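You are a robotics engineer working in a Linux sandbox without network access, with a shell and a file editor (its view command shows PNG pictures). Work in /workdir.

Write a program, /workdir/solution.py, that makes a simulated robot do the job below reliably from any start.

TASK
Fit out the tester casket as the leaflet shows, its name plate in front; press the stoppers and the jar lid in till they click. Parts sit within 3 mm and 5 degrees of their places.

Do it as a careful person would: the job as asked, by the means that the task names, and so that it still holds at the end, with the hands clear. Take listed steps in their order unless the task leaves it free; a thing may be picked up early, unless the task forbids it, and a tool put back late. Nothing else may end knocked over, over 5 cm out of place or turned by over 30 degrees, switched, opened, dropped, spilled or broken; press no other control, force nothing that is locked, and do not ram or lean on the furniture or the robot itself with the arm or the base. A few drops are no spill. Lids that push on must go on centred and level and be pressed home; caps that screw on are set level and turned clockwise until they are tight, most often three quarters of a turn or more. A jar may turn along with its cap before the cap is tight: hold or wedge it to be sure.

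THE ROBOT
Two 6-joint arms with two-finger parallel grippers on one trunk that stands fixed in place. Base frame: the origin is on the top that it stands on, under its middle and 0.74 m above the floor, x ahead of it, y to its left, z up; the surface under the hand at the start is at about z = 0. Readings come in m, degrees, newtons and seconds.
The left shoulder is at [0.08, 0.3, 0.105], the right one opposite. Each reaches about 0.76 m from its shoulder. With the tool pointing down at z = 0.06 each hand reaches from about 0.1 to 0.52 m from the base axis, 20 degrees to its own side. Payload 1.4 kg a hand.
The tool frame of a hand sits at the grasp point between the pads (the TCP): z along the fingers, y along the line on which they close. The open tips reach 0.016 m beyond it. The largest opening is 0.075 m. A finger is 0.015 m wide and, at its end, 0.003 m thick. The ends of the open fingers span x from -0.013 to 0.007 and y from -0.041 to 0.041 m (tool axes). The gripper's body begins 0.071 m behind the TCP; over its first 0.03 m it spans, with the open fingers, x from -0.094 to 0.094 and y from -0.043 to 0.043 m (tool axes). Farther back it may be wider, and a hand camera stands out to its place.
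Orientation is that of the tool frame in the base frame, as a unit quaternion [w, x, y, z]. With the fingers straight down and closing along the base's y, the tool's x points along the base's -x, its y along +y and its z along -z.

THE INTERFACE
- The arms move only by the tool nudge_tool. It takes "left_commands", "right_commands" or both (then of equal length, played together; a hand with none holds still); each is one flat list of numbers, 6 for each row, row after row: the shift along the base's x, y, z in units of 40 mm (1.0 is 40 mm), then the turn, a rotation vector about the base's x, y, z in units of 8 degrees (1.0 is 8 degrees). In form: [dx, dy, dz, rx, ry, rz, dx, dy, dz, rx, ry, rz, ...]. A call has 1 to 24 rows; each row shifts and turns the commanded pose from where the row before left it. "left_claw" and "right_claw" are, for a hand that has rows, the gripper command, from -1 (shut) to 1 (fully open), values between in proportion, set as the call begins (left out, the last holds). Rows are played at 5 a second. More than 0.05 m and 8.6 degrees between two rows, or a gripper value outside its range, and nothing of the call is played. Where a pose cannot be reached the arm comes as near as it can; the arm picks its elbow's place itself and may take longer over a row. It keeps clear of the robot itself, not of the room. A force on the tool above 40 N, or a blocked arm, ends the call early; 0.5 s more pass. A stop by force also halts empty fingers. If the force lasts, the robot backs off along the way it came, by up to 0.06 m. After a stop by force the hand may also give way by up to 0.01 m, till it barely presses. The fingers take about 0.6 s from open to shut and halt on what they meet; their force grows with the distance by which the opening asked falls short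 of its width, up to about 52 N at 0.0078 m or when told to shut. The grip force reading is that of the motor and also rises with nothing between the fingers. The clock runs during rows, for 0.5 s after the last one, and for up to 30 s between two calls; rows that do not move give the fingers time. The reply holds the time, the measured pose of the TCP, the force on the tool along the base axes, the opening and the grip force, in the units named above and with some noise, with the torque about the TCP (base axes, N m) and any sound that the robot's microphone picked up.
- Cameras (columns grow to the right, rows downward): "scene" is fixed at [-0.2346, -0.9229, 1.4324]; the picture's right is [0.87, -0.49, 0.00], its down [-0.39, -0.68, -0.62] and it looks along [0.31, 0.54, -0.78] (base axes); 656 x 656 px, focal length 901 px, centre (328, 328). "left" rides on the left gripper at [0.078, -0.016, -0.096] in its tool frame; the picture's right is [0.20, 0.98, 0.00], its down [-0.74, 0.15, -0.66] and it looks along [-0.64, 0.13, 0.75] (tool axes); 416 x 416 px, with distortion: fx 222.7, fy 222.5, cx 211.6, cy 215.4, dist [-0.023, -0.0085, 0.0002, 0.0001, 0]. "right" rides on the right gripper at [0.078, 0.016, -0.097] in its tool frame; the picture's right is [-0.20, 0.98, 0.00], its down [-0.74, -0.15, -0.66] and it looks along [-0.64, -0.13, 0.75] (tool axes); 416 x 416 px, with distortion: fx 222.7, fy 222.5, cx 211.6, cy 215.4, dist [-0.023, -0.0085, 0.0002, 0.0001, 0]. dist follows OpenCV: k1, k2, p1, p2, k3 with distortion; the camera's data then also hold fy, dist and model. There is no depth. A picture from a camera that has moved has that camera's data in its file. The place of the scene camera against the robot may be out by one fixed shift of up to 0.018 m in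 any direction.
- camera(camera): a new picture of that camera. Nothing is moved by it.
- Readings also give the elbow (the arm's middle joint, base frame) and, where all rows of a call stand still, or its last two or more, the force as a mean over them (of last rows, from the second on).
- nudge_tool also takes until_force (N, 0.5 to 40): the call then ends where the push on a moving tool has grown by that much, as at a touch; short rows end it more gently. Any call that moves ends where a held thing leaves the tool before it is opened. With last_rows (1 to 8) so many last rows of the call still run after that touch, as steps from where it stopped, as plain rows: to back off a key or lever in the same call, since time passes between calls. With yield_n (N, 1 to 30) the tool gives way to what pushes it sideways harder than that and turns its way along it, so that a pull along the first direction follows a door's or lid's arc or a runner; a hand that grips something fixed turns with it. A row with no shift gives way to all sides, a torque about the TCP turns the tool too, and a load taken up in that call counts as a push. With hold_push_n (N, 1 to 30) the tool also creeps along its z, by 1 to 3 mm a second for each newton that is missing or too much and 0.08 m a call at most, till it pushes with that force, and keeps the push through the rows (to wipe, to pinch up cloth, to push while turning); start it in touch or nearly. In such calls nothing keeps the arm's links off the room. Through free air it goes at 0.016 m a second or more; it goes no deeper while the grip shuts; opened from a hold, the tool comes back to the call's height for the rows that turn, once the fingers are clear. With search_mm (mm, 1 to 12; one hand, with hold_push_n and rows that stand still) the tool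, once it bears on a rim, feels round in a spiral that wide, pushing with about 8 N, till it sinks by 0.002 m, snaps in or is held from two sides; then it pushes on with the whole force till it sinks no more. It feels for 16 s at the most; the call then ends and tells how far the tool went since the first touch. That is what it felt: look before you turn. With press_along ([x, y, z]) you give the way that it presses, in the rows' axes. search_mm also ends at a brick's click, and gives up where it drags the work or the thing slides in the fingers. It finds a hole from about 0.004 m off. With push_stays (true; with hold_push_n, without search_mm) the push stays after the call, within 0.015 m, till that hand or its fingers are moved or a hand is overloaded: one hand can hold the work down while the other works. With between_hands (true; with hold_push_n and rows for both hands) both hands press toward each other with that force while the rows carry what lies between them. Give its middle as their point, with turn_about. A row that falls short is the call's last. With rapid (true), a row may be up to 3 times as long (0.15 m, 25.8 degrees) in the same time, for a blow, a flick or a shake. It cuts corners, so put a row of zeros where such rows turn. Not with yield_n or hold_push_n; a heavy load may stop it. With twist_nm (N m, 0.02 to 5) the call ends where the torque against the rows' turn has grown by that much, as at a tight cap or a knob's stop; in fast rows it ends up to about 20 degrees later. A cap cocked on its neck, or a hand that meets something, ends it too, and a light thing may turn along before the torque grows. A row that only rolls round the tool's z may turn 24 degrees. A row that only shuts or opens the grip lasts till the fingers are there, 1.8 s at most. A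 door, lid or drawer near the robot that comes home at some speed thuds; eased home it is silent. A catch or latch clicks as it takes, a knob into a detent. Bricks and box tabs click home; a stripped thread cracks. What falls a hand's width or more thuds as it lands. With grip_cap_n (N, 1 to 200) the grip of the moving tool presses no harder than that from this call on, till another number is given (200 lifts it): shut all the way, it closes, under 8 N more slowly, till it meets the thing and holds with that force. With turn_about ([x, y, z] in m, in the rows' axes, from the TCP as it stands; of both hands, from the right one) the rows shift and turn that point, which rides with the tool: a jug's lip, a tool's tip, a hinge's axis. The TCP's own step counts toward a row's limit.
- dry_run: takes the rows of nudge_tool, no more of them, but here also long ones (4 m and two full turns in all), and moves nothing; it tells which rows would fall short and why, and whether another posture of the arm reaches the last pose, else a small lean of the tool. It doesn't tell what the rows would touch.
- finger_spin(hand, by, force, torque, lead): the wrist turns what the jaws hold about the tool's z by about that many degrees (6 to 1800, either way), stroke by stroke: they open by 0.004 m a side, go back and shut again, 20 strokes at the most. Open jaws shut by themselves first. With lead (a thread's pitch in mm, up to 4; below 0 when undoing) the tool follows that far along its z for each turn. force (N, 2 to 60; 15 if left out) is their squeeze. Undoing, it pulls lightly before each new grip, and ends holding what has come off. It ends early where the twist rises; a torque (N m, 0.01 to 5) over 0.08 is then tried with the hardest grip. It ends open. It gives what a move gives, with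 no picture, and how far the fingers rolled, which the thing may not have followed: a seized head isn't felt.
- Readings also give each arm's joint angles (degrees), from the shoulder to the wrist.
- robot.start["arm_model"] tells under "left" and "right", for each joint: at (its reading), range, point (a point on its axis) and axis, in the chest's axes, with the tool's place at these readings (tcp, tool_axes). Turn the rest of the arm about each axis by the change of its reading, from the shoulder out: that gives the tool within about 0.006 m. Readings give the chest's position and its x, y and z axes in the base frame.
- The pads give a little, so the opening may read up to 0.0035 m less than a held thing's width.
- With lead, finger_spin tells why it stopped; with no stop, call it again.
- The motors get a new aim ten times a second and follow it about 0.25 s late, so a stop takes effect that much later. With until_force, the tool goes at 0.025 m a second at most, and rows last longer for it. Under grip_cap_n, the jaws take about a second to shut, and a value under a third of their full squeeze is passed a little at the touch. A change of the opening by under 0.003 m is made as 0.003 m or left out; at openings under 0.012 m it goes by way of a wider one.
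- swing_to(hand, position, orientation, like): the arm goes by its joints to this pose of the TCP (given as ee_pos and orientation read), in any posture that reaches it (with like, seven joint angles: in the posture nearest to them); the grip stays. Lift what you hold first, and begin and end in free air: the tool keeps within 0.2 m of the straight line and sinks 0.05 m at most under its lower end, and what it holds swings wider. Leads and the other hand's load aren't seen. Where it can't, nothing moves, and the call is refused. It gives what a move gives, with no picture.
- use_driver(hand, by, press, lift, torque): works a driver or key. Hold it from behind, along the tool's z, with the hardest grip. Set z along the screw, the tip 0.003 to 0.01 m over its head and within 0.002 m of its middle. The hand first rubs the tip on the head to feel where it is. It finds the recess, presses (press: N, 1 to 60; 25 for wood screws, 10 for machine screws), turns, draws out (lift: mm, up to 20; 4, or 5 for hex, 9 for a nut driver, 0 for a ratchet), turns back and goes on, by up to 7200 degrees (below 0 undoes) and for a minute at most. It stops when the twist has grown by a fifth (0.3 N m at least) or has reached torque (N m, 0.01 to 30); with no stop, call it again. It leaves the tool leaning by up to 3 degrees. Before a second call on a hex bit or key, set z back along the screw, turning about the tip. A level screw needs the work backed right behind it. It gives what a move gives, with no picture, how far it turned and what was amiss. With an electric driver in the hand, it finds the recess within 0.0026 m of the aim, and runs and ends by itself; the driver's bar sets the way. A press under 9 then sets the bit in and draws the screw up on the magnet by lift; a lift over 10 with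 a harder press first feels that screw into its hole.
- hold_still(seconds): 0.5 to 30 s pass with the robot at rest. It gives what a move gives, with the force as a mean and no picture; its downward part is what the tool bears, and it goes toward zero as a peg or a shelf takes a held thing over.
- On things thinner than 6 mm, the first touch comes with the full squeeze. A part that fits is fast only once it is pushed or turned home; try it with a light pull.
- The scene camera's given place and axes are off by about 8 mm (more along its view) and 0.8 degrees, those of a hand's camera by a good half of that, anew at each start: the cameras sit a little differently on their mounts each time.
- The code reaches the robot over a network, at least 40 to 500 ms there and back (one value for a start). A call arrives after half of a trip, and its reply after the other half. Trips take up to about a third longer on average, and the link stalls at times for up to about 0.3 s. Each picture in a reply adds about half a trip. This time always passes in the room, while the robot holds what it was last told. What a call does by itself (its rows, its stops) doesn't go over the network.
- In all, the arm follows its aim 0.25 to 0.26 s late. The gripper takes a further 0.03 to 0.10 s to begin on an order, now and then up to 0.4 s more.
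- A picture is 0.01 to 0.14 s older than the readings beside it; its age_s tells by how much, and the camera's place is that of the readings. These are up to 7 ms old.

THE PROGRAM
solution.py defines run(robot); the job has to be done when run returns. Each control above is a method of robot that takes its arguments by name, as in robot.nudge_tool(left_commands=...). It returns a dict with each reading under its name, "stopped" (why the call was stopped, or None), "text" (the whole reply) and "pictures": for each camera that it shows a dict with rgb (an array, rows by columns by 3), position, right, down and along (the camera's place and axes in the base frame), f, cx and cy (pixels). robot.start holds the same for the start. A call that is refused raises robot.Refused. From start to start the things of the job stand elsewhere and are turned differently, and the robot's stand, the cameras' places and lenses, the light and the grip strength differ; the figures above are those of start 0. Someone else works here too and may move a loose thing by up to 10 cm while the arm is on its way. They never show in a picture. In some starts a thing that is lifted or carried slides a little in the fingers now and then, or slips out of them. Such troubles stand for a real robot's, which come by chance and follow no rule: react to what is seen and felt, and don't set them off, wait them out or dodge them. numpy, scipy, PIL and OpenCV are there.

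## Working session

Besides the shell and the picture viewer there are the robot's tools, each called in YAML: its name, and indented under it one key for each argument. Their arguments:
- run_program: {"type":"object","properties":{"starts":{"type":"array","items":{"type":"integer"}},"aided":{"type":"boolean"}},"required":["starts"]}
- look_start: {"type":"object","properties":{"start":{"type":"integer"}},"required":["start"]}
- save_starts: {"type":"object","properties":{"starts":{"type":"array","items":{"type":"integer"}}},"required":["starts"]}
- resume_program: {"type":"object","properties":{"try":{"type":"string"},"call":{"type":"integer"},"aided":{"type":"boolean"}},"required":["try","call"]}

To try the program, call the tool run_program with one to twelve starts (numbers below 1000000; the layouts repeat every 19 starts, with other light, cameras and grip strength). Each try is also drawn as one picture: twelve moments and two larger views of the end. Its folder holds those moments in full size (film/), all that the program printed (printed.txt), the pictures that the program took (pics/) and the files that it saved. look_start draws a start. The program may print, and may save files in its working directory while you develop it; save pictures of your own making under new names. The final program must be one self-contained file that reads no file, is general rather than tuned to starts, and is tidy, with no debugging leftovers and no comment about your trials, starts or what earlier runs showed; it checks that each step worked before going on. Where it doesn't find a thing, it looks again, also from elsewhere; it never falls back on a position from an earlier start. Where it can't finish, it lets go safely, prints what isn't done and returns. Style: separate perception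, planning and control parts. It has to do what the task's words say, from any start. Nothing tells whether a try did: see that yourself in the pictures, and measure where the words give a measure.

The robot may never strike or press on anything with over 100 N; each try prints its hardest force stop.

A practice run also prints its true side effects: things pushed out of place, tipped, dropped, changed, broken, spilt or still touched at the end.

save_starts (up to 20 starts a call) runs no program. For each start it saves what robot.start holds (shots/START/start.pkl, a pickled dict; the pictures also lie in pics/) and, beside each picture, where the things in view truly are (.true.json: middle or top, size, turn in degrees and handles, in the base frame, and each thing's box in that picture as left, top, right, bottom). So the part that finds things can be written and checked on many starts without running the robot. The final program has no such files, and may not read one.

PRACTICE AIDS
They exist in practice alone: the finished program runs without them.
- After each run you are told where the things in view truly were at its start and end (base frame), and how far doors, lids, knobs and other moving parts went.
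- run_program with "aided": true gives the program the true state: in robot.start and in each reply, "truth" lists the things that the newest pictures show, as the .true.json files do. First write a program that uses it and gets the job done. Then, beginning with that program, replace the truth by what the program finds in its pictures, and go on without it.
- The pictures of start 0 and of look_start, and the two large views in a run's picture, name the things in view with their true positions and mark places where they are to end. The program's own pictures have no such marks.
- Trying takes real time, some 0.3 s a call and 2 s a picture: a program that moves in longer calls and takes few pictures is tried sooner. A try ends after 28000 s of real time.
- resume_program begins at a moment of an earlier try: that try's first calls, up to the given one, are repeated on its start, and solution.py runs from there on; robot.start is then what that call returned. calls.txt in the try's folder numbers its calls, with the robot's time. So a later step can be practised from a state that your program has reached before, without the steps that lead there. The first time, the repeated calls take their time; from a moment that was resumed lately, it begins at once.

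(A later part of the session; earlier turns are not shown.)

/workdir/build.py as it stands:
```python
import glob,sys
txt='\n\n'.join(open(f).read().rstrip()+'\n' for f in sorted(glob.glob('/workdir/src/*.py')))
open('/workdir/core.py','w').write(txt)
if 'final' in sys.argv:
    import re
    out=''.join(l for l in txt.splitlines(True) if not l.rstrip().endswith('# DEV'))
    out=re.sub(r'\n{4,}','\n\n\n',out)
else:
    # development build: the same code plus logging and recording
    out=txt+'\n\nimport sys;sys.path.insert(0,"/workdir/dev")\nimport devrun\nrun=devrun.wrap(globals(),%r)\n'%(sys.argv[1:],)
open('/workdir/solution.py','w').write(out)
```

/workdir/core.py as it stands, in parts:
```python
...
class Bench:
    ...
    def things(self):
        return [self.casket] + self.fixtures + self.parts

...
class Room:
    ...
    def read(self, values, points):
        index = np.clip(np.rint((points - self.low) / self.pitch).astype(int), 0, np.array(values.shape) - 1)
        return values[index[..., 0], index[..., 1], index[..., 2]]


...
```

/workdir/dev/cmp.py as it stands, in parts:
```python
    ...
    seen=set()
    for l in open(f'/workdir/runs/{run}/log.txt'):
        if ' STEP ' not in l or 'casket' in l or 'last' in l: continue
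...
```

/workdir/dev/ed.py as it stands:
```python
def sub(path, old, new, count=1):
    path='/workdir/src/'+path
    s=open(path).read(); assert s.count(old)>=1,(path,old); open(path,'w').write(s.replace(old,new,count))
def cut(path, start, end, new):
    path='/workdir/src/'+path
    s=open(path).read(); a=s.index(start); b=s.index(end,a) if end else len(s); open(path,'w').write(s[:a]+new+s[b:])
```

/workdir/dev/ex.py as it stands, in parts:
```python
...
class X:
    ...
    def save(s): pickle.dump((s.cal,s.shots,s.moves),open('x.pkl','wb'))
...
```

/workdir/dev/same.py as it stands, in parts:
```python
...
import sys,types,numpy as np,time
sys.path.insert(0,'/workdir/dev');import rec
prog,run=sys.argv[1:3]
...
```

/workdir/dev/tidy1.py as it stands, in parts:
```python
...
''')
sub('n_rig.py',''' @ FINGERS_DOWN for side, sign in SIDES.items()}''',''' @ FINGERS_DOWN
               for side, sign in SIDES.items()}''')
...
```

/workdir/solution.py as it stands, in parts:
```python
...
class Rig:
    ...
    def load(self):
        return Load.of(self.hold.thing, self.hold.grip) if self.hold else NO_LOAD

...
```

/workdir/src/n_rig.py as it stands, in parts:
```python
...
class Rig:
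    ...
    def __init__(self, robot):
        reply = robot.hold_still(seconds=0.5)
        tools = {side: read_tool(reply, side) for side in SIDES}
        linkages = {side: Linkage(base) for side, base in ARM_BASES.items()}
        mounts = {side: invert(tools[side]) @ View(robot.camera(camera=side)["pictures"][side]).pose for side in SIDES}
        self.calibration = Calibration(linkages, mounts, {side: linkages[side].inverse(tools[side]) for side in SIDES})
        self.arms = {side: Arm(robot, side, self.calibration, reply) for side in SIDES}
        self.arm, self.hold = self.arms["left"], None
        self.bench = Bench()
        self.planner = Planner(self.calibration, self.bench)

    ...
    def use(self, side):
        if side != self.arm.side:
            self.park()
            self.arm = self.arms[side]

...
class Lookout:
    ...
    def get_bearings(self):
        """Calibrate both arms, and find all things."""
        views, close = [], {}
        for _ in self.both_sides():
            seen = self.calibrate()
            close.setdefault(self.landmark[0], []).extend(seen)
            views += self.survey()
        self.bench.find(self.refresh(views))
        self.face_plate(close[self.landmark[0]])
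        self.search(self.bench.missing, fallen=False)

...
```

run_program:
  starts: [167,168,169,170,171,172,173,174,175,176]

```text
start 167: the program ran to its end; ended at 1954 s after 1102 calls; force stops 0; side effects: none; picture: runs/034_start167/film.png
truly, at the start (base frame, m): tester casket middle [0.322, -0.029, 0.021], turned 178.0 degrees; long divider middle [0.426, -0.223, 0.022], turned -95.0 degrees; short divider middle [0.383, -0.167, 0.022], turned -95.0 degrees; short divider middle [0.374, -0.271, 0.022], turned -95.0 degrees; short divider middle [0.331, -0.215, 0.022], turned -95.0 degrees; red decanter middle [0.236, 0.395, 0.032], turned 99.0 degrees; green decanter middle [0.423, 0.28, 0.032], turned -54.0 degrees; blue decanter middle [0.343, 0.287, 0.032], turned 16.0 degrees; purple decanter middle [0.078, 0.05, 0.032], turned 49.0 degrees; yellow decanter middle [0.325, 0.145, 0.032], turned -136.0 degrees; white decanter middle [0.433, 0.172, 0.032], turned -156.0 degrees; oudh jar middle [0.442, 0.086, 0.028], turned -171.0 degrees; copper funnel middle [0.48, 0.389, 0.028], turned 105.0 degrees; decanter stopper middle [0.159, 0.05, 0.009], turned -29.0 degrees; decanter stopper middle [0.156, -0.354, 0.009], turned -174.0 degrees; decanter stopper middle [0.285, -0.449, 0.009], turned 73.0 degrees
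truly, at the end (base frame, m): tester casket middle [0.213, 0.002, 0.021], turned -90.0 degrees; long divider middle [0.213, 0.002, 0.025], turned -90.0 degrees; short divider middle [0.213, -0.04, 0.025], turned 179.0 degrees; short divider middle [0.213, 0.045, 0.025], turned 180.0 degrees; short divider middle [0.213, 0.002, 0.025], turned 180.0 degrees; red decanter middle [0.233, 0.066, 0.042], turned 90.0 degrees; green decanter middle [0.234, 0.025, 0.042], turned 180.0 degrees; blue decanter middle [0.233, -0.02, 0.042], turned -1.0 degrees; purple decanter middle [0.191, 0.066, 0.042], turned -180.0 degrees; yellow decanter middle [0.192, 0.025, 0.042], turned 180.0 degrees; white decanter middle [0.191, -0.018, 0.042], turned 179.0 degrees; oudh jar middle [0.234, -0.061, 0.038], turned 135.0 degrees; copper funnel middle [0.191, -0.059, 0.038], turned 45.0 degrees; decanter stopper middle [0.234, 0.024, 0.079], turned 14.0 degrees; decanter stopper middle [0.192, 0.025, 0.079], turned 46.0 degrees; decanter stopper middle [0.233, -0.02, 0.079], turned -16.0 degrees
Done: the casket is fitted out, and the stoppers and the lid have clicked.

start 168: the program ran to its end; ended at 2517 s after 1144 calls; force stops 0; side effects: none; picture: runs/034_start168/film.png
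truly, at the start (base frame, m): tester casket middle [0.359, -0.093, 0.021], turned -172.0 degrees; long divider middle [0.414, -0.386, 0.022], turned -86.0 degrees; short divider middle [0.362, -0.338, 0.022], turned -86.0 degrees; short divider middle [0.369, -0.441, 0.022], turned -86.0 degrees; short divider middle [0.318, -0.393, 0.022], turned -86.0 degrees; red decanter middle [0.125, 0.168, 0.032], turned 173.0 degrees; green decanter middle [0.17, -0.082, 0.032], turned -42.0 degrees; blue decanter middle [0.443, 0.195, 0.032], turned 9.0 degrees; purple decanter middle [0.274, 0.235, 0.032], turned 131.0 degrees; yellow decanter middle [0.423, -0.194, 0.032], turned 0.0 degrees; white decanter middle [0.255, 0.102, 0.032], turned -47.0 degrees; oudh jar middle [0.383, 0.094, 0.028], turned -174.0 degrees; copper funnel middle [0.433, 0.298, 0.028], turned 19.0 degrees; decanter stopper middle [0.201, -0.014, 0.009], turned -122.0 degrees; decanter stopper middle [0.51, -0.396, 0.009], turned 52.0 degrees; decanter stopper middle [0.202, -0.172, 0.009], turned -31.0 degrees
truly, at the end (base frame, m): tester casket middle [0.213, 0.003, 0.021], turned -90.0 degrees; long divider middle [0.212, 0.003, 0.025], turned 90.0 degrees; short divider middle [0.212, 0.003, 0.025], turned 0.0 degrees; short divider middle [0.213, 0.045, 0.025], turned 0.0 degrees; short divider middle [0.212, -0.038, 0.025], turned 0.0 degrees; red decanter middle [0.232, 0.068, 0.042], turned 90.0 degrees; green decanter middle [0.234, 0.023, 0.042], turned -90.0 degrees; blue decanter middle [0.233, -0.017, 0.042], turned -90.0 degrees; purple decanter middle [0.191, 0.067, 0.042], turned 180.0 degrees; yellow decanter middle [0.191, 0.023, 0.042], turned -90.0 degrees; white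 decanter middle [0.191, -0.019, 0.042], turned 90.0 degrees; oudh jar middle [0.231, -0.058, 0.038], turned 169.0 degrees; copper funnel middle [0.191, -0.059, 0.038], turned -70.0 degrees; decanter stopper middle [0.191, -0.019, 0.079], turned 71.0 degrees; decanter stopper middle [0.234, 0.023, 0.079], turned -16.0 degrees; decanter stopper middle [0.191, 0.067, 0.079], turned 56.0 degrees
Done: the casket is fitted out, and the stoppers and the lid have clicked.

start 169: the program ran to its end; ended at 2403 s after 1290 calls; force stops 0; side effects: none; picture: runs/034_start169/film.png
truly, at the start (base frame, m): tester casket middle [0.35, 0.05, 0.021], turned -90.0 degrees; long divider middle [0.504, -0.231, 0.022], turned -96.0 degrees; short divider middle [0.461, -0.174, 0.022], turned -96.0 degrees; short divider middle [0.451, -0.278, 0.022], turned -96.0 degrees; short divider middle [0.408, -0.221, 0.022], turned -96.0 degrees; red decanter middle [0.229, 0.329, 0.032], turned -76.0 degrees; green decanter middle [0.541, 0.322, 0.032], turned 23.0 degrees; blue decanter middle [0.384, 0.209, 0.032], turned -159.0 degrees; purple decanter middle [0.308, 0.207, 0.032], turned -15.0 degrees; yellow decanter middle [0.245, 0.172, 0.032], turned 21.0 degrees; white decanter middle [0.363, 0.294, 0.032], turned 164.0 degrees; oudh jar middle [0.483, 0.194, 0.028], turned -143.0 degrees; copper funnel middle [0.475, 0.038, 0.028], turned 157.0 degrees; decanter stopper middle [0.268, -0.03, 0.009], turned 103.0 degrees; decanter stopper middle [0.234, -0.042, 0.009], turned 1.0 degrees; decanter stopper middle [0.187, 0.036, 0.009], turned -149.0 degrees
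truly, at the end (base frame, m): tester casket middle [0.207, 0.009, 0.021], turned -90.0 degrees; long divider middle [0.206, 0.01, 0.025], turned 90.0 degrees; short divider middle [0.206, -0.032, 0.025], turned 180.0 degrees; short divider middle [0.207, 0.052, 0.025], turned 180.0 degrees; short divider middle [0.206, 0.009, 0.025], turned -180.0 degrees; red decanter middle [0.226, 0.074, 0.042], turned 180.0 degrees; green decanter middle [0.228, 0.032, 0.042], turned -90.0 degrees; blue decanter middle [0.226, -0.012, 0.042], turned 180.0 degrees; purple decanter middle [0.186, 0.073, 0.042], turned 0.0 degrees; yellow decanter middle [0.185, 0.029, 0.042], turned -90.0 degrees; white decanter middle [0.185, -0.011, 0.042], turned 90.0 degrees; oudh jar middle [0.226, -0.053, 0.038], turned 24.0 degrees; copper funnel middle [0.184, -0.053, 0.038], turned 66.0 degrees; decanter stopper middle [0.186, 0.073, 0.079], turned 75.0 degrees; decanter stopper middle [0.228, 0.032, 0.079], turned 113.0 degrees; decanter stopper middle [0.226, -0.012, 0.079], turned -15.0 degrees
Done: the casket is fitted out, and the stoppers and the lid have clicked.

start 170: the program ran to its end; ended at 2206 s after 1149 calls; force stops 0; side effects: none; picture: runs/034_start170/film.png
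truly, at the start (base frame, m): tester casket middle [0.287, 0.125, 0.021], turned 15.0 degrees; long divider middle [0.465, -0.146, 0.022], turned -96.0 degrees; short divider middle [0.423, -0.089, 0.022], turned -96.0 degrees; short divider middle [0.412, -0.193, 0.022], turned -96.0 degrees; short divider middle [0.37, -0.136, 0.022], turned -96.0 degrees; red decanter middle [0.454, 0.02, 0.032], turned -132.0 degrees; green decanter middle [0.446, 0.172, 0.032], turned 108.0 degrees; blue decanter middle [0.309, 0.431, 0.032], turned 95.0 degrees; purple decanter middle [0.432, 0.268, 0.032], turned -107.0 degrees; white decanter middle [0.283, 0.293, 0.032], turned -31.0 degrees; oudh jar middle [0.206, 0.244, 0.028], turned -14.0 degrees; copper funnel middle [0.368, 0.338, 0.028], turned -56.0 degrees; decanter stopper middle [0.22, -0.238, 0.009], turned 52.0 degrees; decanter stopper middle [0.308, -0.067, 0.009], turned -173.0 degrees; decanter stopper middle [0.538, -0.259, 0.009], turned -39.0 degrees; decanter stopper middle [0.444, -0.353, 0.009], turned -134.0 degrees
truly, at the end (base frame, m): tester casket middle [0.207, 0.0, 0.021], turned -90.0 degrees; long divider middle [0.206, 0.0, 0.025], turned -90.0 degrees; short divider middle [0.207, 0.042, 0.025], turned 180.0 degrees; short divider middle [0.207, 0.0, 0.025], turned 180.0 degrees; short divider middle [0.206, -0.042, 0.025], turned 180.0 degrees; red decanter middle [0.227, 0.063, 0.042], turned 180.0 degrees; green decanter middle [0.229, 0.022, 0.042], turned 0.0 degrees; blue decanter middle [0.227, -0.021, 0.042], turned 0.0 degrees; purple decanter middle [0.185, 0.064, 0.042], turned 0.0 degrees; yellow decanter middle [0.185, 0.022, 0.042], turned 90.0 degrees; white decanter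 middle [0.185, -0.022, 0.042], turned 179.0 degrees; oudh jar middle [0.226, -0.062, 0.038], turned 18.0 degrees; copper funnel middle [0.185, -0.061, 0.038], turned 19.0 degrees; decanter stopper middle [0.227, -0.021, 0.079], turned -105.0 degrees; decanter stopper middle [0.185, -0.022, 0.079], turned -105.0 degrees; decanter stopper middle [0.226, 0.063, 0.079], turned 103.0 degrees
Done: the casket is fitted out, and the stoppers and the lid have clicked.

start 171: the program ran to its end; ended at 2055 s after 1145 calls; force stops 0; side effects: none; picture: runs/034_start171/film.png
truly, at the start (base frame, m): tester casket middle [0.413, -0.022, 0.021], turned -170.0 degrees; long divider middle [0.466, -0.212, 0.022], turned -91.0 degrees; short divider middle [0.419, -0.159, 0.022], turned -91.0 degrees; short divider middle [0.417, -0.263, 0.022], turned -91.0 degrees; short divider middle [0.37, -0.21, 0.022], turned -91.0 degrees; red decanter middle [0.261, 0.265, 0.032], turned 171.0 degrees; green decanter middle [0.188, 0.035, 0.032], turned -65.0 degrees; purple decanter middle [0.409, 0.286, 0.032], turned 20.0 degrees; yellow decanter middle [0.479, 0.391, 0.032], turned -11.0 degrees; white decanter middle [0.262, 0.032, 0.032], turned -180.0 degrees; oudh jar middle [0.28, 0.184, 0.028], turned -172.0 degrees; copper funnel middle [0.39, 0.392, 0.028], turned -13.0 degrees; decanter stopper middle [0.432, 0.093, 0.009], turned 104.0 degrees; decanter stopper middle [0.252, -0.384, 0.009], turned -109.0 degrees; decanter stopper middle [0.317, -0.206, 0.026], turned 70.0 degrees; decanter stopper middle [0.215, -0.139, 0.009], turned 44.0 degrees
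truly, at the end (base frame, m): tester casket middle [0.207, -0.005, 0.021], turned -90.0 degrees; long divider middle [0.207, -0.005, 0.025], turned 90.0 degrees; short divider middle [0.207, -0.046, 0.025], turned -180.0 degrees; short divider middle [0.206, 0.038, 0.025], turned -180.0 degrees; short divider middle [0.207, -0.005, 0.025], turned -180.0 degrees; red decanter middle [0.227, 0.059, 0.042], turned 91.0 degrees; green decanter middle [0.227, 0.018, 0.042], turned -179.0 degrees; blue decanter middle [0.227, -0.024, 0.042], turned 0.0 degrees; purple decanter middle [0.186, 0.059, 0.042], turned 1.0 degrees; yellow decanter middle [0.185, 0.016, 0.042], turned -90.0 degrees; white decanter middle [0.185, -0.024, 0.042], turned 1.0 degrees; oudh jar middle [0.228, -0.065, 0.038], turned -50.0 degrees; copper funnel middle [0.186, -0.066, 0.038], turned 44.0 degrees; decanter stopper middle [0.227, 0.018, 0.079], turned 17.0 degrees; decanter stopper middle [0.185, -0.024, 0.079], turned -101.0 degrees; decanter stopper middle [0.226, 0.059, 0.079], turned 104.0 degrees
Done: the casket is fitted out, and the stoppers and the lid have clicked.

start 172: the program ran to its end; ended at 2133 s after 1068 calls; force stops 0; side effects: none; picture: runs/034_start172/film.png
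truly, at the start (base frame, m): tester casket middle [0.213, -0.003, 0.021], turned -70.0 degrees; long divider middle [0.427, -0.303, 0.022], turned -91.0 degrees; short divider middle [0.379, -0.251, 0.022], turned -91.0 degrees; short divider middle [0.378, -0.355, 0.022], turned -91.0 degrees; short divider middle [0.331, -0.302, 0.022], turned -91.0 degrees; red decanter middle [0.375, 0.001, 0.032], turned -59.0 degrees; green decanter middle [0.029, 0.096, 0.032], turned -15.0 degrees; blue decanter middle [0.157, 0.275, 0.032], turned -113.0 degrees; purple decanter middle [0.339, 0.073, 0.032], turned -56.0 degrees; yellow decanter middle [0.475, 0.265, 0.032], turned 46.0 degrees; white decanter middle [0.237, 0.279, 0.032], turned -128.0 degrees; copper funnel middle [0.528, 0.186, 0.028], turned 101.0 degrees; decanter stopper middle [0.341, -0.113, 0.009], turned -179.0 degrees; decanter stopper middle [0.342, -0.077, 0.009], turned -126.0 degrees; decanter stopper middle [0.167, -0.346, 0.009], turned -39.0 degrees; decanter stopper middle [0.279, -0.306, 0.009], turned -25.0 degrees
truly, at the end (base frame, m): tester casket middle [0.209, -0.002, 0.021], turned -90.0 degrees; long divider middle [0.208, -0.002, 0.025], turned -90.0 degrees; short divider middle [0.208, 0.04, 0.025], turned -180.0 degrees; short divider middle [0.208, -0.002, 0.025], turned 0.0 degrees; short divider middle [0.208, -0.044, 0.025], turned -180.0 degrees; red decanter middle [0.228, 0.061, 0.042], turned 0.0 degrees; green decanter middle [0.229, 0.02, 0.042], turned 0.0 degrees; blue decanter middle [0.228, -0.023, 0.042], turned -90.0 degrees; purple decanter middle [0.187, 0.062, 0.042], turned -90.0 degrees; yellow decanter middle [0.187, 0.02, 0.042], turned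 -180.0 degrees; white decanter middle [0.187, -0.025, 0.042], turned 90.0 degrees; oudh jar middle [0.23, -0.065, 0.038], turned -130.0 degrees; copper funnel middle [0.187, -0.064, 0.038], turned 54.0 degrees; decanter stopper middle [0.187, 0.02, 0.079], turned 89.0 degrees; decanter stopper middle [0.187, -0.025, 0.079], turned -15.0 degrees; decanter stopper middle [0.228, 0.06, 0.079], turned 46.0 degrees
Done: the casket is fitted out, and the stoppers and the lid have clicked.

start 173: the program ran to its end; ended at 119 s after 48 calls; force stops 0; side effects: none; picture: runs/034_start173/film.png
truly, at the start (base frame, m): tester casket middle [0.3, -0.229, 0.021], turned 2.0 degrees; long divider middle [0.477, -0.408, 0.022], turned -90.0 degrees; short divider middle [0.429, -0.356, 0.022], turned -90.0 degrees; short divider middle [0.43, -0.46, 0.022], turned -90.0 degrees; short divider middle [0.381, -0.409, 0.022], turned -90.0 degrees; red decanter middle [0.503, 0.226, 0.032], turned 59.0 degrees; green decanter middle [0.355, 0.252, 0.032], turned 107.0 degrees; blue decanter middle [0.161, 0.11, 0.032], turned -57.0 degrees; purple decanter middle [0.281, 0.084, 0.032], turned 170.0 degrees; yellow decanter middle [0.141, -0.11, 0.032], turned -26.0 degrees; white decanter middle [0.371, 0.036, 0.032], turned -66.0 degrees; oudh jar middle [0.295, 0.162, 0.028], turned 109.0 degrees; copper funnel middle [0.357, -0.066, 0.028], turned -66.0 degrees; decanter stopper middle [0.45, -0.208, 0.009], turned -119.0 degrees; decanter stopper middle [0.319, -0.452, 0.009], turned -124.0 degrees; decanter stopper middle [0.514, -0.194, 0.009], turned -68.0 degrees
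truly, at the end (base frame, m): tester casket middle [0.3, -0.229, 0.021], turned 2.0 degrees; long divider middle [0.477, -0.408, 0.022], turned -90.0 degrees; short divider middle [0.429, -0.356, 0.022], turned -90.0 degrees; short divider middle [0.43, -0.46, 0.022], turned -90.0 degrees; short divider middle [0.381, -0.409, 0.022], turned -90.0 degrees; blue decanter middle [0.161, 0.11, 0.032], turned -57.0 degrees; purple decanter middle [0.281, 0.084, 0.032], turned 170.0 degrees; yellow decanter middle [0.141, -0.11, 0.032], turned -26.0 degrees; white decanter middle [0.371, 0.036, 0.032], turned -66.0 degrees; oudh jar middle [0.295, 0.162, 0.028], turned 109.0 degrees; copper funnel middle [0.357, -0.066, 0.028], turned -66.0 degrees; decanter stopper middle [0.227, -0.498, 0.009], turned 70.0 degrees; decanter stopper middle [0.45, -0.208, 0.009], turned -119.0 degrees; decanter stopper middle [0.319, -0.452, 0.009], turned -124.0 degrees; decanter stopper middle [0.514, -0.194, 0.009], turned -68.0 degrees; decanter stopper middle [0.524, -0.398, 0.009], turned -119.0 degrees
Stopped: the left arm was stopped (left hand out of reach, approached as far as the arm can: row 14 (row 14: the arm would meet the other arm; short by 0.026 m and 1.0 degrees)). Not done: finding the parts, name plate to the front, long divider, short divider, short divider, short divider, funnel, jar, blue decanter, green decanter, red decanter, white decanter, yellow decanter, purple decanter, stopper of the white decanter, stopper of the yellow decanter, stopper of the purple decanter, stopper of the blue decanter, stopper of the green decanter, stopper of the red decanter, lid of the jar.

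start 174: the program ran to its end; ended at 2284 s after 1136 calls; force stops 0; side effects: none; picture: runs/034_start174/film.png
truly, at the start (base frame, m): tester casket middle [0.382, -0.054, 0.021], turned -35.0 degrees; long divider middle [0.481, -0.316, 0.022], turned -92.0 degrees; short divider middle [0.434, -0.262, 0.022], turned -92.0 degrees; short divider middle [0.431, -0.366, 0.022], turned -92.0 degrees; short divider middle [0.385, -0.313, 0.022], turned -92.0 degrees; red decanter middle [0.546, 0.355, 0.032], turned 32.0 degrees; green decanter middle [0.243, -0.19, 0.032], turned 82.0 degrees; blue decanter middle [0.201, -0.014, 0.032], turned -136.0 degrees; purple decanter middle [0.288, 0.202, 0.032], turned -165.0 degrees; yellow decanter middle [0.323, 0.118, 0.032], turned 103.0 degrees; white decanter middle [0.143, 0.11, 0.032], turned -49.0 degrees; oudh jar middle [0.442, 0.227, 0.028], turned -165.0 degrees; copper funnel middle [0.226, 0.179, 0.028], turned -137.0 degrees; decanter stopper middle [0.545, -0.292, 0.009], turned 104.0 degrees; decanter stopper middle [0.218, -0.306, 0.009], turned -102.0 degrees; decanter stopper middle [0.298, -0.515, 0.009], turned 64.0 degrees
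truly, at the end (base frame, m): tester casket middle [0.207, -0.02, 0.021], turned -90.0 degrees; long divider middle [0.206, -0.02, 0.025], turned -90.0 degrees; short divider middle [0.206, -0.02, 0.025], turned 0.0 degrees; short divider middle [0.206, 0.022, 0.025], turned 0.0 degrees; short divider middle [0.207, -0.062, 0.025], turned 1.0 degrees; red decanter middle [0.227, 0.044, 0.042], turned -90.0 degrees; green decanter middle [0.227, 0.002, 0.042], turned -179.0 degrees; blue decanter middle [0.227, -0.041, 0.042], turned -89.0 degrees; purple decanter middle [0.186, 0.043, 0.042], turned 91.0 degrees; yellow decanter middle [0.185, 0.002, 0.042], turned -92.0 degrees; white decanter middle [0.184, -0.04, 0.042], turned -179.0 degrees; oudh jar middle [0.23, -0.081, 0.038], turned -78.0 degrees; copper funnel middle [0.188, -0.082, 0.038], turned 105.0 degrees; decanter stopper middle [0.227, -0.041, 0.079], turned 3.0 degrees; decanter stopper middle [0.185, 0.002, 0.079], turned 90.0 degrees; decanter stopper middle [0.227, 0.002, 0.079], turned 92.0 degrees
Done: the casket is fitted out, and the stoppers and the lid have clicked.

start 175: the program ran to its end; ended at 2117 s after 1152 calls; force stops 0; side effects: none; picture: runs/034_start175/film.png
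truly, at the start (base frame, m): tester casket middle [0.41, -0.071, 0.021], turned 17.0 degrees; long divider middle [0.473, -0.31, 0.022], turned -90.0 degrees; short divider middle [0.425, -0.258, 0.022], turned -90.0 degrees; short divider middle [0.425, -0.362, 0.022], turned -90.0 degrees; short divider middle [0.377, -0.31, 0.022], turned -90.0 degrees; red decanter middle [0.339, 0.115, 0.032], turned -127.0 degrees; green decanter middle [0.333, 0.047, 0.032], turned 129.0 degrees; blue decanter middle [0.447, 0.121, 0.032], turned -122.0 degrees; purple decanter middle [0.442, 0.284, 0.032], turned 51.0 degrees; yellow decanter middle [0.54, 0.214, 0.032], turned -43.0 degrees; white decanter middle [0.187, 0.041, 0.032], turned 169.0 degrees; oudh jar middle [0.116, 0.037, 0.028], turned -32.0 degrees; decanter stopper middle [0.395, -0.177, 0.009], turned -13.0 degrees; decanter stopper middle [0.21, -0.3, 0.009], turned 156.0 degrees; decanter stopper middle [0.342, -0.314, 0.009], turned -105.0 degrees; decanter stopper middle [0.276, -0.153, 0.009], turned 64.0 degrees
truly, at the end (base frame, m): tester casket middle [0.213, -0.004, 0.021], turned -90.0 degrees; long divider middle [0.212, -0.004, 0.025], turned -90.0 degrees; short divider middle [0.213, 0.039, 0.025], turned 180.0 degrees; short divider middle [0.212, -0.004, 0.025], turned 0.0 degrees; short divider middle [0.212, -0.046, 0.025], turned 180.0 degrees; red decanter middle [0.232, 0.06, 0.042], turned -91.0 degrees; green decanter middle [0.232, 0.019, 0.042], turned 180.0 degrees; blue decanter middle [0.232, -0.024, 0.042], turned -179.0 degrees; purple decanter middle [0.191, 0.06, 0.042], turned -180.0 degrees; yellow decanter middle [0.191, 0.017, 0.042], turned -90.0 degrees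; white decanter middle [0.191, -0.026, 0.042], turned 90.0 degrees; oudh jar middle [0.234, -0.068, 0.038], turned 147.0 degrees; copper funnel middle [0.193, -0.066, 0.038], turned 75.0 degrees; decanter stopper middle [0.232, -0.023, 0.079], turned -15.0 degrees; decanter stopper middle [0.191, -0.026, 0.079], turned -16.0 degrees; decanter stopper middle [0.232, 0.019, 0.079], turned 15.0 degrees
Done: the casket is fitted out, and the stoppers and the lid have clicked.

start 176: the program ran to its end; ended at 2111 s after 1155 calls; force stops 0; side effects: none; picture: runs/034_start176/film.png
truly, at the start (base frame, m): tester casket middle [0.406, 0.095, 0.021], turned 2.0 degrees; long divider middle [0.504, -0.123, 0.022], turned -92.0 degrees; short divider middle [0.458, -0.07, 0.022], turned -92.0 degrees; short divider middle [0.454, -0.174, 0.022], turned -92.0 degrees; short divider middle [0.408, -0.12, 0.022], turned -92.0 degrees; red decanter middle [0.596, 0.489, 0.032], turned 110.0 degrees; green decanter middle [0.2, 0.159, 0.032], turned -116.0 degrees; blue decanter middle [0.375, 0.454, 0.032], turned 127.0 degrees; purple decanter middle [0.165, 0.397, 0.032], turned -24.0 degrees; yellow decanter middle [0.333, 0.219, 0.032], turned 34.0 degrees; white decanter middle [0.293, 0.487, 0.032], turned -112.0 degrees; oudh jar middle [0.301, 0.318, 0.028], turned 74.0 degrees; copper funnel middle [0.413, 0.297, 0.028], turned 83.0 degrees; decanter stopper middle [0.378, -0.266, 0.009], turned 85.0 degrees; decanter stopper middle [0.494, 0.183, 0.009], turned -113.0 degrees; decanter stopper middle [0.287, -0.291, 0.009], turned -2.0 degrees
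truly, at the end (base frame, m): tester casket middle [0.212, -0.006, 0.021], turned -91.0 degrees; long divider middle [0.212, -0.006, 0.025], turned -91.0 degrees; short divider middle [0.212, -0.006, 0.025], turned 179.0 degrees; short divider middle [0.213, 0.036, 0.025], turned 179.0 degrees; short divider middle [0.211, -0.048, 0.025], turned 179.0 degrees; red decanter middle [0.235, 0.058, 0.042], turned -1.0 degrees; green decanter middle [0.232, 0.016, 0.042], turned 179.0 degrees; blue decanter middle [0.232, -0.027, 0.042], turned -1.0 degrees; purple decanter middle [0.193, 0.058, 0.042], turned 177.0 degrees; yellow decanter middle [0.192, 0.015, 0.042], turned -1.0 degrees; white decanter middle [0.191, -0.026, 0.042], turned 90.0 degrees; oudh jar middle [0.231, -0.07, 0.038], turned 120.0 degrees; copper funnel middle [0.19, -0.068, 0.038], turned 175.0 degrees; decanter stopper middle [0.192, 0.015, 0.079], turned -30.0 degrees; decanter stopper middle [0.191, -0.026, 0.079], turned -120.0 degrees; decanter stopper middle [0.235, 0.058, 0.079], turned 63.0 degrees
Done: the casket is fitted out, and the stoppers and the lid have clicked.
```

```bash
cd /workdir && ls runs/034_start173 runs/034_start173/pics | head -60 && cut -c1-150 runs/034_start173/calls.txt | head -60 && python3 -c "
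from PIL import Image
im=Image.open('runs/034_start173/film.png');w,h=im.size
im.resize((w*1000//max(w,h),h*1000//max(w,h))).save('v/a.png')"
```

```text
runs/034_start173:
calls.txt
film
film.png
pics
printed.txt
solution.py

runs/034_start173/pics:
000_left.json
000_left.png
000_right.json
000_right.png
000_scene.json
000_scene.png
002_left.json
002_left.png
003_right.json
003_right.png
006_left.json
006_left.png
009_left.json
009_left.png
012_left.json
012_left.png
014_left.json
014_left.png
017_left.json
017_left.png
021_left.json
021_left.png
024_left.json
024_left.png
032_left.json
032_left.png
034_left.json
034_left.png
038_left.json
038_left.png
041_left.json
041_left.png
049_left.json
049_left.png
051_left.json
051_left.png
055_left.json
055_left.png
058_left.json
058_left.png
1 1.2 s hold_still
2 1.5 s camera
3 1.9 s camera
4 5.3 s nudge_tool
5 5.6 s camera
6 12.2 s nudge_tool
7 12.5 s camera
8 18.1 s nudge_tool
9 18.4 s camera
10 21.0 s nudge_tool
11 21.2 s camera
12 25.4 s nudge_tool
13 25.7 s camera
14 32.0 s nudge_tool
15 34.6 s nudge_tool
16 34.9 s camera
17 40.4 s nudge_tool
18 40.7 s camera
19 44.8 s nudge_tool
20 45.7 s swing_to
21 46.9 s nudge_tool
22 52.6 s nudge_tool
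23 54.4 s nudge_tool
24 54.7 s camera
25 57.0 s nudge_tool
26 57.4 s camera
27 63.6 s nudge_tool
28 66.8 s nudge_tool
29 67.1 s camera
30 72.7 s nudge_tool
31 73.0 s camera
32 77.2 s nudge_tool
33 78.2 s swing_to
34 79.3 s nudge_tool
35 85.0 s nudge_tool
36 86.8 s nudge_tool
37 87.0 s camera
38 89.4 s nudge_tool
39 89.7 s camera
40 96.0 s nudge_tool
41 99.2 s nudge_tool
42 99.5 s camera
43 105.0 s nudge_tool
44 105.3 s camera
45 109.5 s nudge_tool
46 110.5 s swing_to
47 116.3 s nudge_tool
48 119.1 s nudge_tool
```

View /workdir/v/a.png

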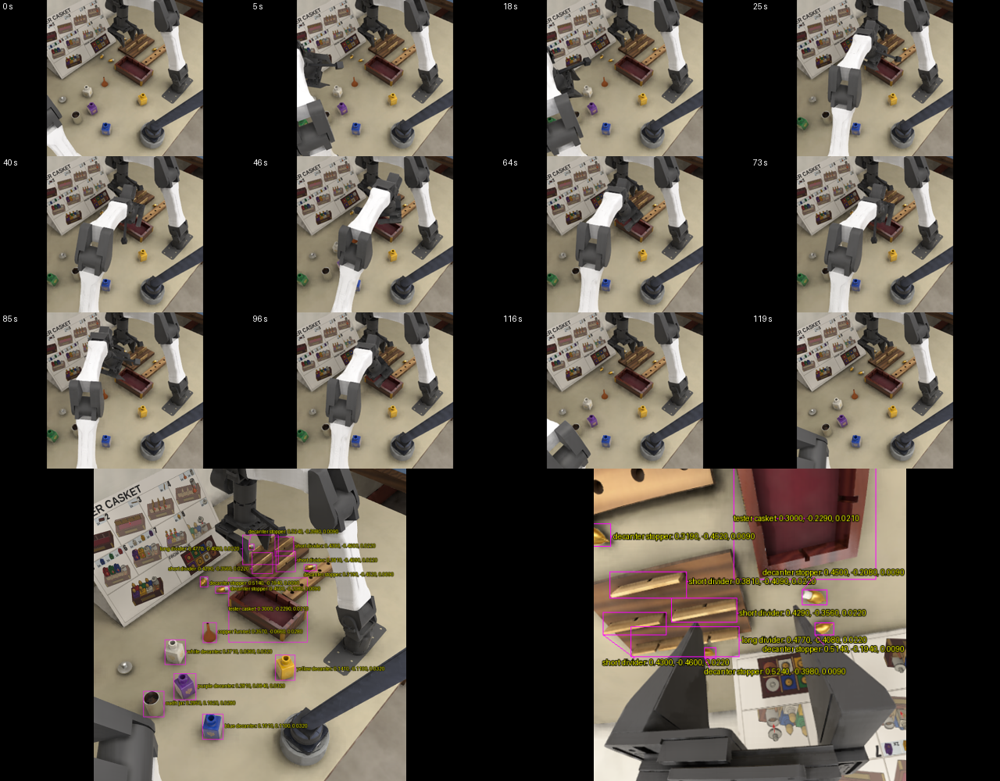

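```bash
cd /workdir && python3 - <<'EOF'
import sys;sys.path.insert(0,'/workdir/dev')
from ed import *
sub('n_rig.py','self.arm, self.hold = self.arms["left"], None','self.arm, self.hold = self.arms["right"], None')
sub('n_rig.py','''        """Calibrate both arms, and find all things."""
        views, close = [], {}
''','''        """Park the right arm, calibrate both arms, and find all things."""
        self.rig.use("left")
        views, close = [], {}
''')
EOF
grep -h "TROUBLE" runs/02[5-9]_*/log.txt runs/03[0-2]_*/log.txt | sed -E 's/^[0-9]+ //; s/(red|green|blue|purple|yellow|white) decanter/decanter/g; s/\(.*//' | sort | uniq -c | sort -rn; echo; grep -c . /dev/null; grep -H "slipped" runs/02[0-9]_*/log.txt runs/03[0-2]_*/log.txt | sed -E 's#runs/##; s#/log.txt##' | awk '{print $1,$4,$5}' | tr '\n' ';'; echo; grep -H "LOST" runs/02[5-9]_*/log.txt runs/03[0-2]_*/log.txt | sed -E 's/.*LOST //; s/ \[.*//; s/(red|green|blue|purple|yellow|white) decanter/decanter/' | sort | uniq -c
```

```text
     24 TROUBLE no way to carry the decanter
     23 TROUBLE no way to carry the stopper
     19 TROUBLE the left arm was stopped 
     16 TROUBLE the decanter did not go in
     12 TROUBLE the stopper of the decanter did not click home
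     12 TROUBLE no way to carry the short divider
     11 TROUBLE the stopper was not picked up
     11 TROUBLE no way to carry the long divider
      7 TROUBLE a part was not found
      6 TROUBLE the right arm was stopped 
      5 TROUBLE the divider strayed from its groove
      5 TROUBLE the casket was not found
      4 TROUBLE the divider did not go down
      4 TROUBLE the decanter is not in its cell
      3 TROUBLE the lid did not go in
      2 TROUBLE the stopper of the decanter was not taken hold of
      2 TROUBLE the funnel did not go in
      2 TROUBLE the decanter was not picked up
      2 TROUBLE the decanter did not reach the floor
      2 TROUBLE the casket did not come to stand right
      2 TROUBLE no clear way for the right arm
      1 TROUBLE the stopper did not go in
      1 TROUBLE the name plate was not seen
      1 TROUBLE the long divider is not where it was put
      1 TROUBLE the divider did not find its groove
      1 TROUBLE the decanter is not where it was put
      1 TROUBLE no way to carry the jar

0

     14 casket
     83 decanter
      3 funnel
      5 jar
      1 lid
     13 long divider
    139 stopper
```

```bash
cd /workdir && python3 - <<'EOF'
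import glob,re
for f in sorted(glob.glob('runs/0[23]*_start*/log.txt')):
    if f<'runs/020' or '023_' in f: continue
    L=open(f).read().splitlines();pl=''
    for l in L:
        w=l.split()
        if len(w)>1 and w[1]=='plan': pl=' '.join(w[2:4])
        if 'arm was stopped' in l: print(f[5:-8],w[0],pl,'|',l[l.index('('):][:70])
EOF
```

```text
020_start1 447 yellow decanter | (stopped in row 7 (left hand): the held thing left the tool; the comma
020_start4 442 white decanter | (stopped in row 11 (left hand): the held thing left the tool; the comm
020_start4 442 white decanter | (stopped in row 11 (left hand): the held thing left the tool; the comm
021_start6 1248 stopper left | (left hand out of reach, approached as far as the arm can: row 15 (row
022_start13 92 blue decanter | (stopped in row 7 (left hand): the held thing left the tool; the comma
025_start107 88 red decanter | (stopped in row 7 (left hand): the held thing left the tool; the comma
025_start107 947 green decanter | (stopped in row 7 (left hand): the held thing left the tool; the comma
025_start108 399 green decanter | (stopped in row 5 (left hand): the held thing left the tool; the comma
026_start113 369 blue decanter | (stopped in row 7 (left hand): the held thing left the tool; the comma
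026_start113 369 blue decanter | (stopped in row 7 (left hand): the held thing left the tool; the comma
026_start113 868 stopper left | (left hand out of reach, approached as far as the arm can: row 1 (row 
026_start113 872 stopper left | (left hand out of reach, approached as far as the arm can: row 1 (row 
026_start113 876 stopper left | (left hand out of reach, approached as far as the arm can: row 1 (row 
026_start113 880 stopper left | (left hand out of reach, approached as far as the arm can: row 1 (row 
026_start113 880 stopper left | (left hand out of reach, approached as far as the arm can: row 1 (row 
027_start131 495 white decanter | (stopped in row 5 (left hand): the held thing left the tool; the comma
027_start131 595 purple decanter | (stopped in row 12 (left hand): the held thing left the tool; the comm
027_start131 595 purple decanter | (stopped in row 12 (left hand): the held thing left the tool; the comm
027_start135 449 red decanter | (stopped in row 5 (left hand): the held thing left the tool; the comma
027_start135 920 stopper right | (stopped in row 6 (right hand): the held thing left the tool; the comm
027_start135 1456 stopper right | (left hand out of reach, approached as far as the arm can: row 21 (row
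027_start135 1962 stopper right | (left hand out of reach, approached as far as the arm can: row 13 (row
027_start136 89 blue decanter | (stopped in row 23 (right hand): the held thing left the tool; the com
028_start135 525 white decanter | (stopped in row 5 (right hand): the held thing left the tool; the comm
028_start135 556 white decanter | (stopped in row 4 (right hand): the held thing left the tool; the comm
028_start135 556 white decanter | (stopped in row 4 (right hand): the held thing left the tool; the comm
028_start135 629 yellow decanter | (stopped in row 5 (right hand): the held thing left the tool; the comm
030_start151 427 white decanter | (stopped in row 7 (left hand): the held thing left the tool; the comma
030_start156 112 casket left | (stopped in row 7 (left hand): the held thing left the tool; the comma
032_start166 111 casket left | (stopped in row 5 (left hand): the held thing left the tool; the comma
```

```bash
cd /workdir && grep -h "out of reach" runs/02[1-9]_*/log.txt runs/03[0-3]_*/log.txt | sed -E 's/.*can: //' | cut -c1-130 | sort | uniq -c; for s in 026_start116 028_start135 030_start154; do python3 - <<EOF
import sys;sys.path.insert(0,'/workdir/dev');import pickle
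f=open('/workdir/runs/$s/rec.pkl','rb');r=pickle.load(f)[2]
print([t for t in r['truth'] if 'casket' in t['name']])
EOF
done; python3 build.py && tail -1 solution.py
```

```text
      1 row 1 (row 1: the arm would meet the robot's body; short by 0.005 m and 1.0 degrees))
      2 row 1 (row 1: the arm would meet the robot's body; short by 0.008 m and 1.0 degrees))
      1 row 1 (row 1: the arm would meet the robot's body; short by 0.008 m and 3.0 degrees))
      1 row 1 (row 1: the arm would meet the robot's body; short by 0.014 m and 1.0 degrees))
      1 row 13 (row 13: the arm would meet the robot's body; short by 0.01 m and 6.0 degrees))
      1 row 15 (row 15: the arm would meet the robot's body; short by 0.024 m and 4.0 degrees))
      1 row 21 (row 21: the arm would meet the robot's body; short by 0.011 m and 6.0 degrees))
[{'name': 'tester casket', 'centre': [0.3, -0.229, 0.021], 'size': [0.186, 0.102, 0.041], 'yaw': 2.0, 'tilt': 0, 'foot_top_z': [0.0, 0.041]}]
[{'name': 'tester casket', 'centre': [0.3, -0.229, 0.021], 'size': [0.186, 0.102, 0.041], 'yaw': 2.0, 'tilt': 0, 'foot_top_z': [0.0, 0.041]}]
[{'name': 'tester casket', 'centre': [0.3, -0.229, 0.021], 'size': [0.186, 0.102, 0.041], 'yaw': 2.0, 'tilt': 0, 'foot_top_z': [0.0, 0.041]}]
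run=devrun.wrap(globals(),[])
```

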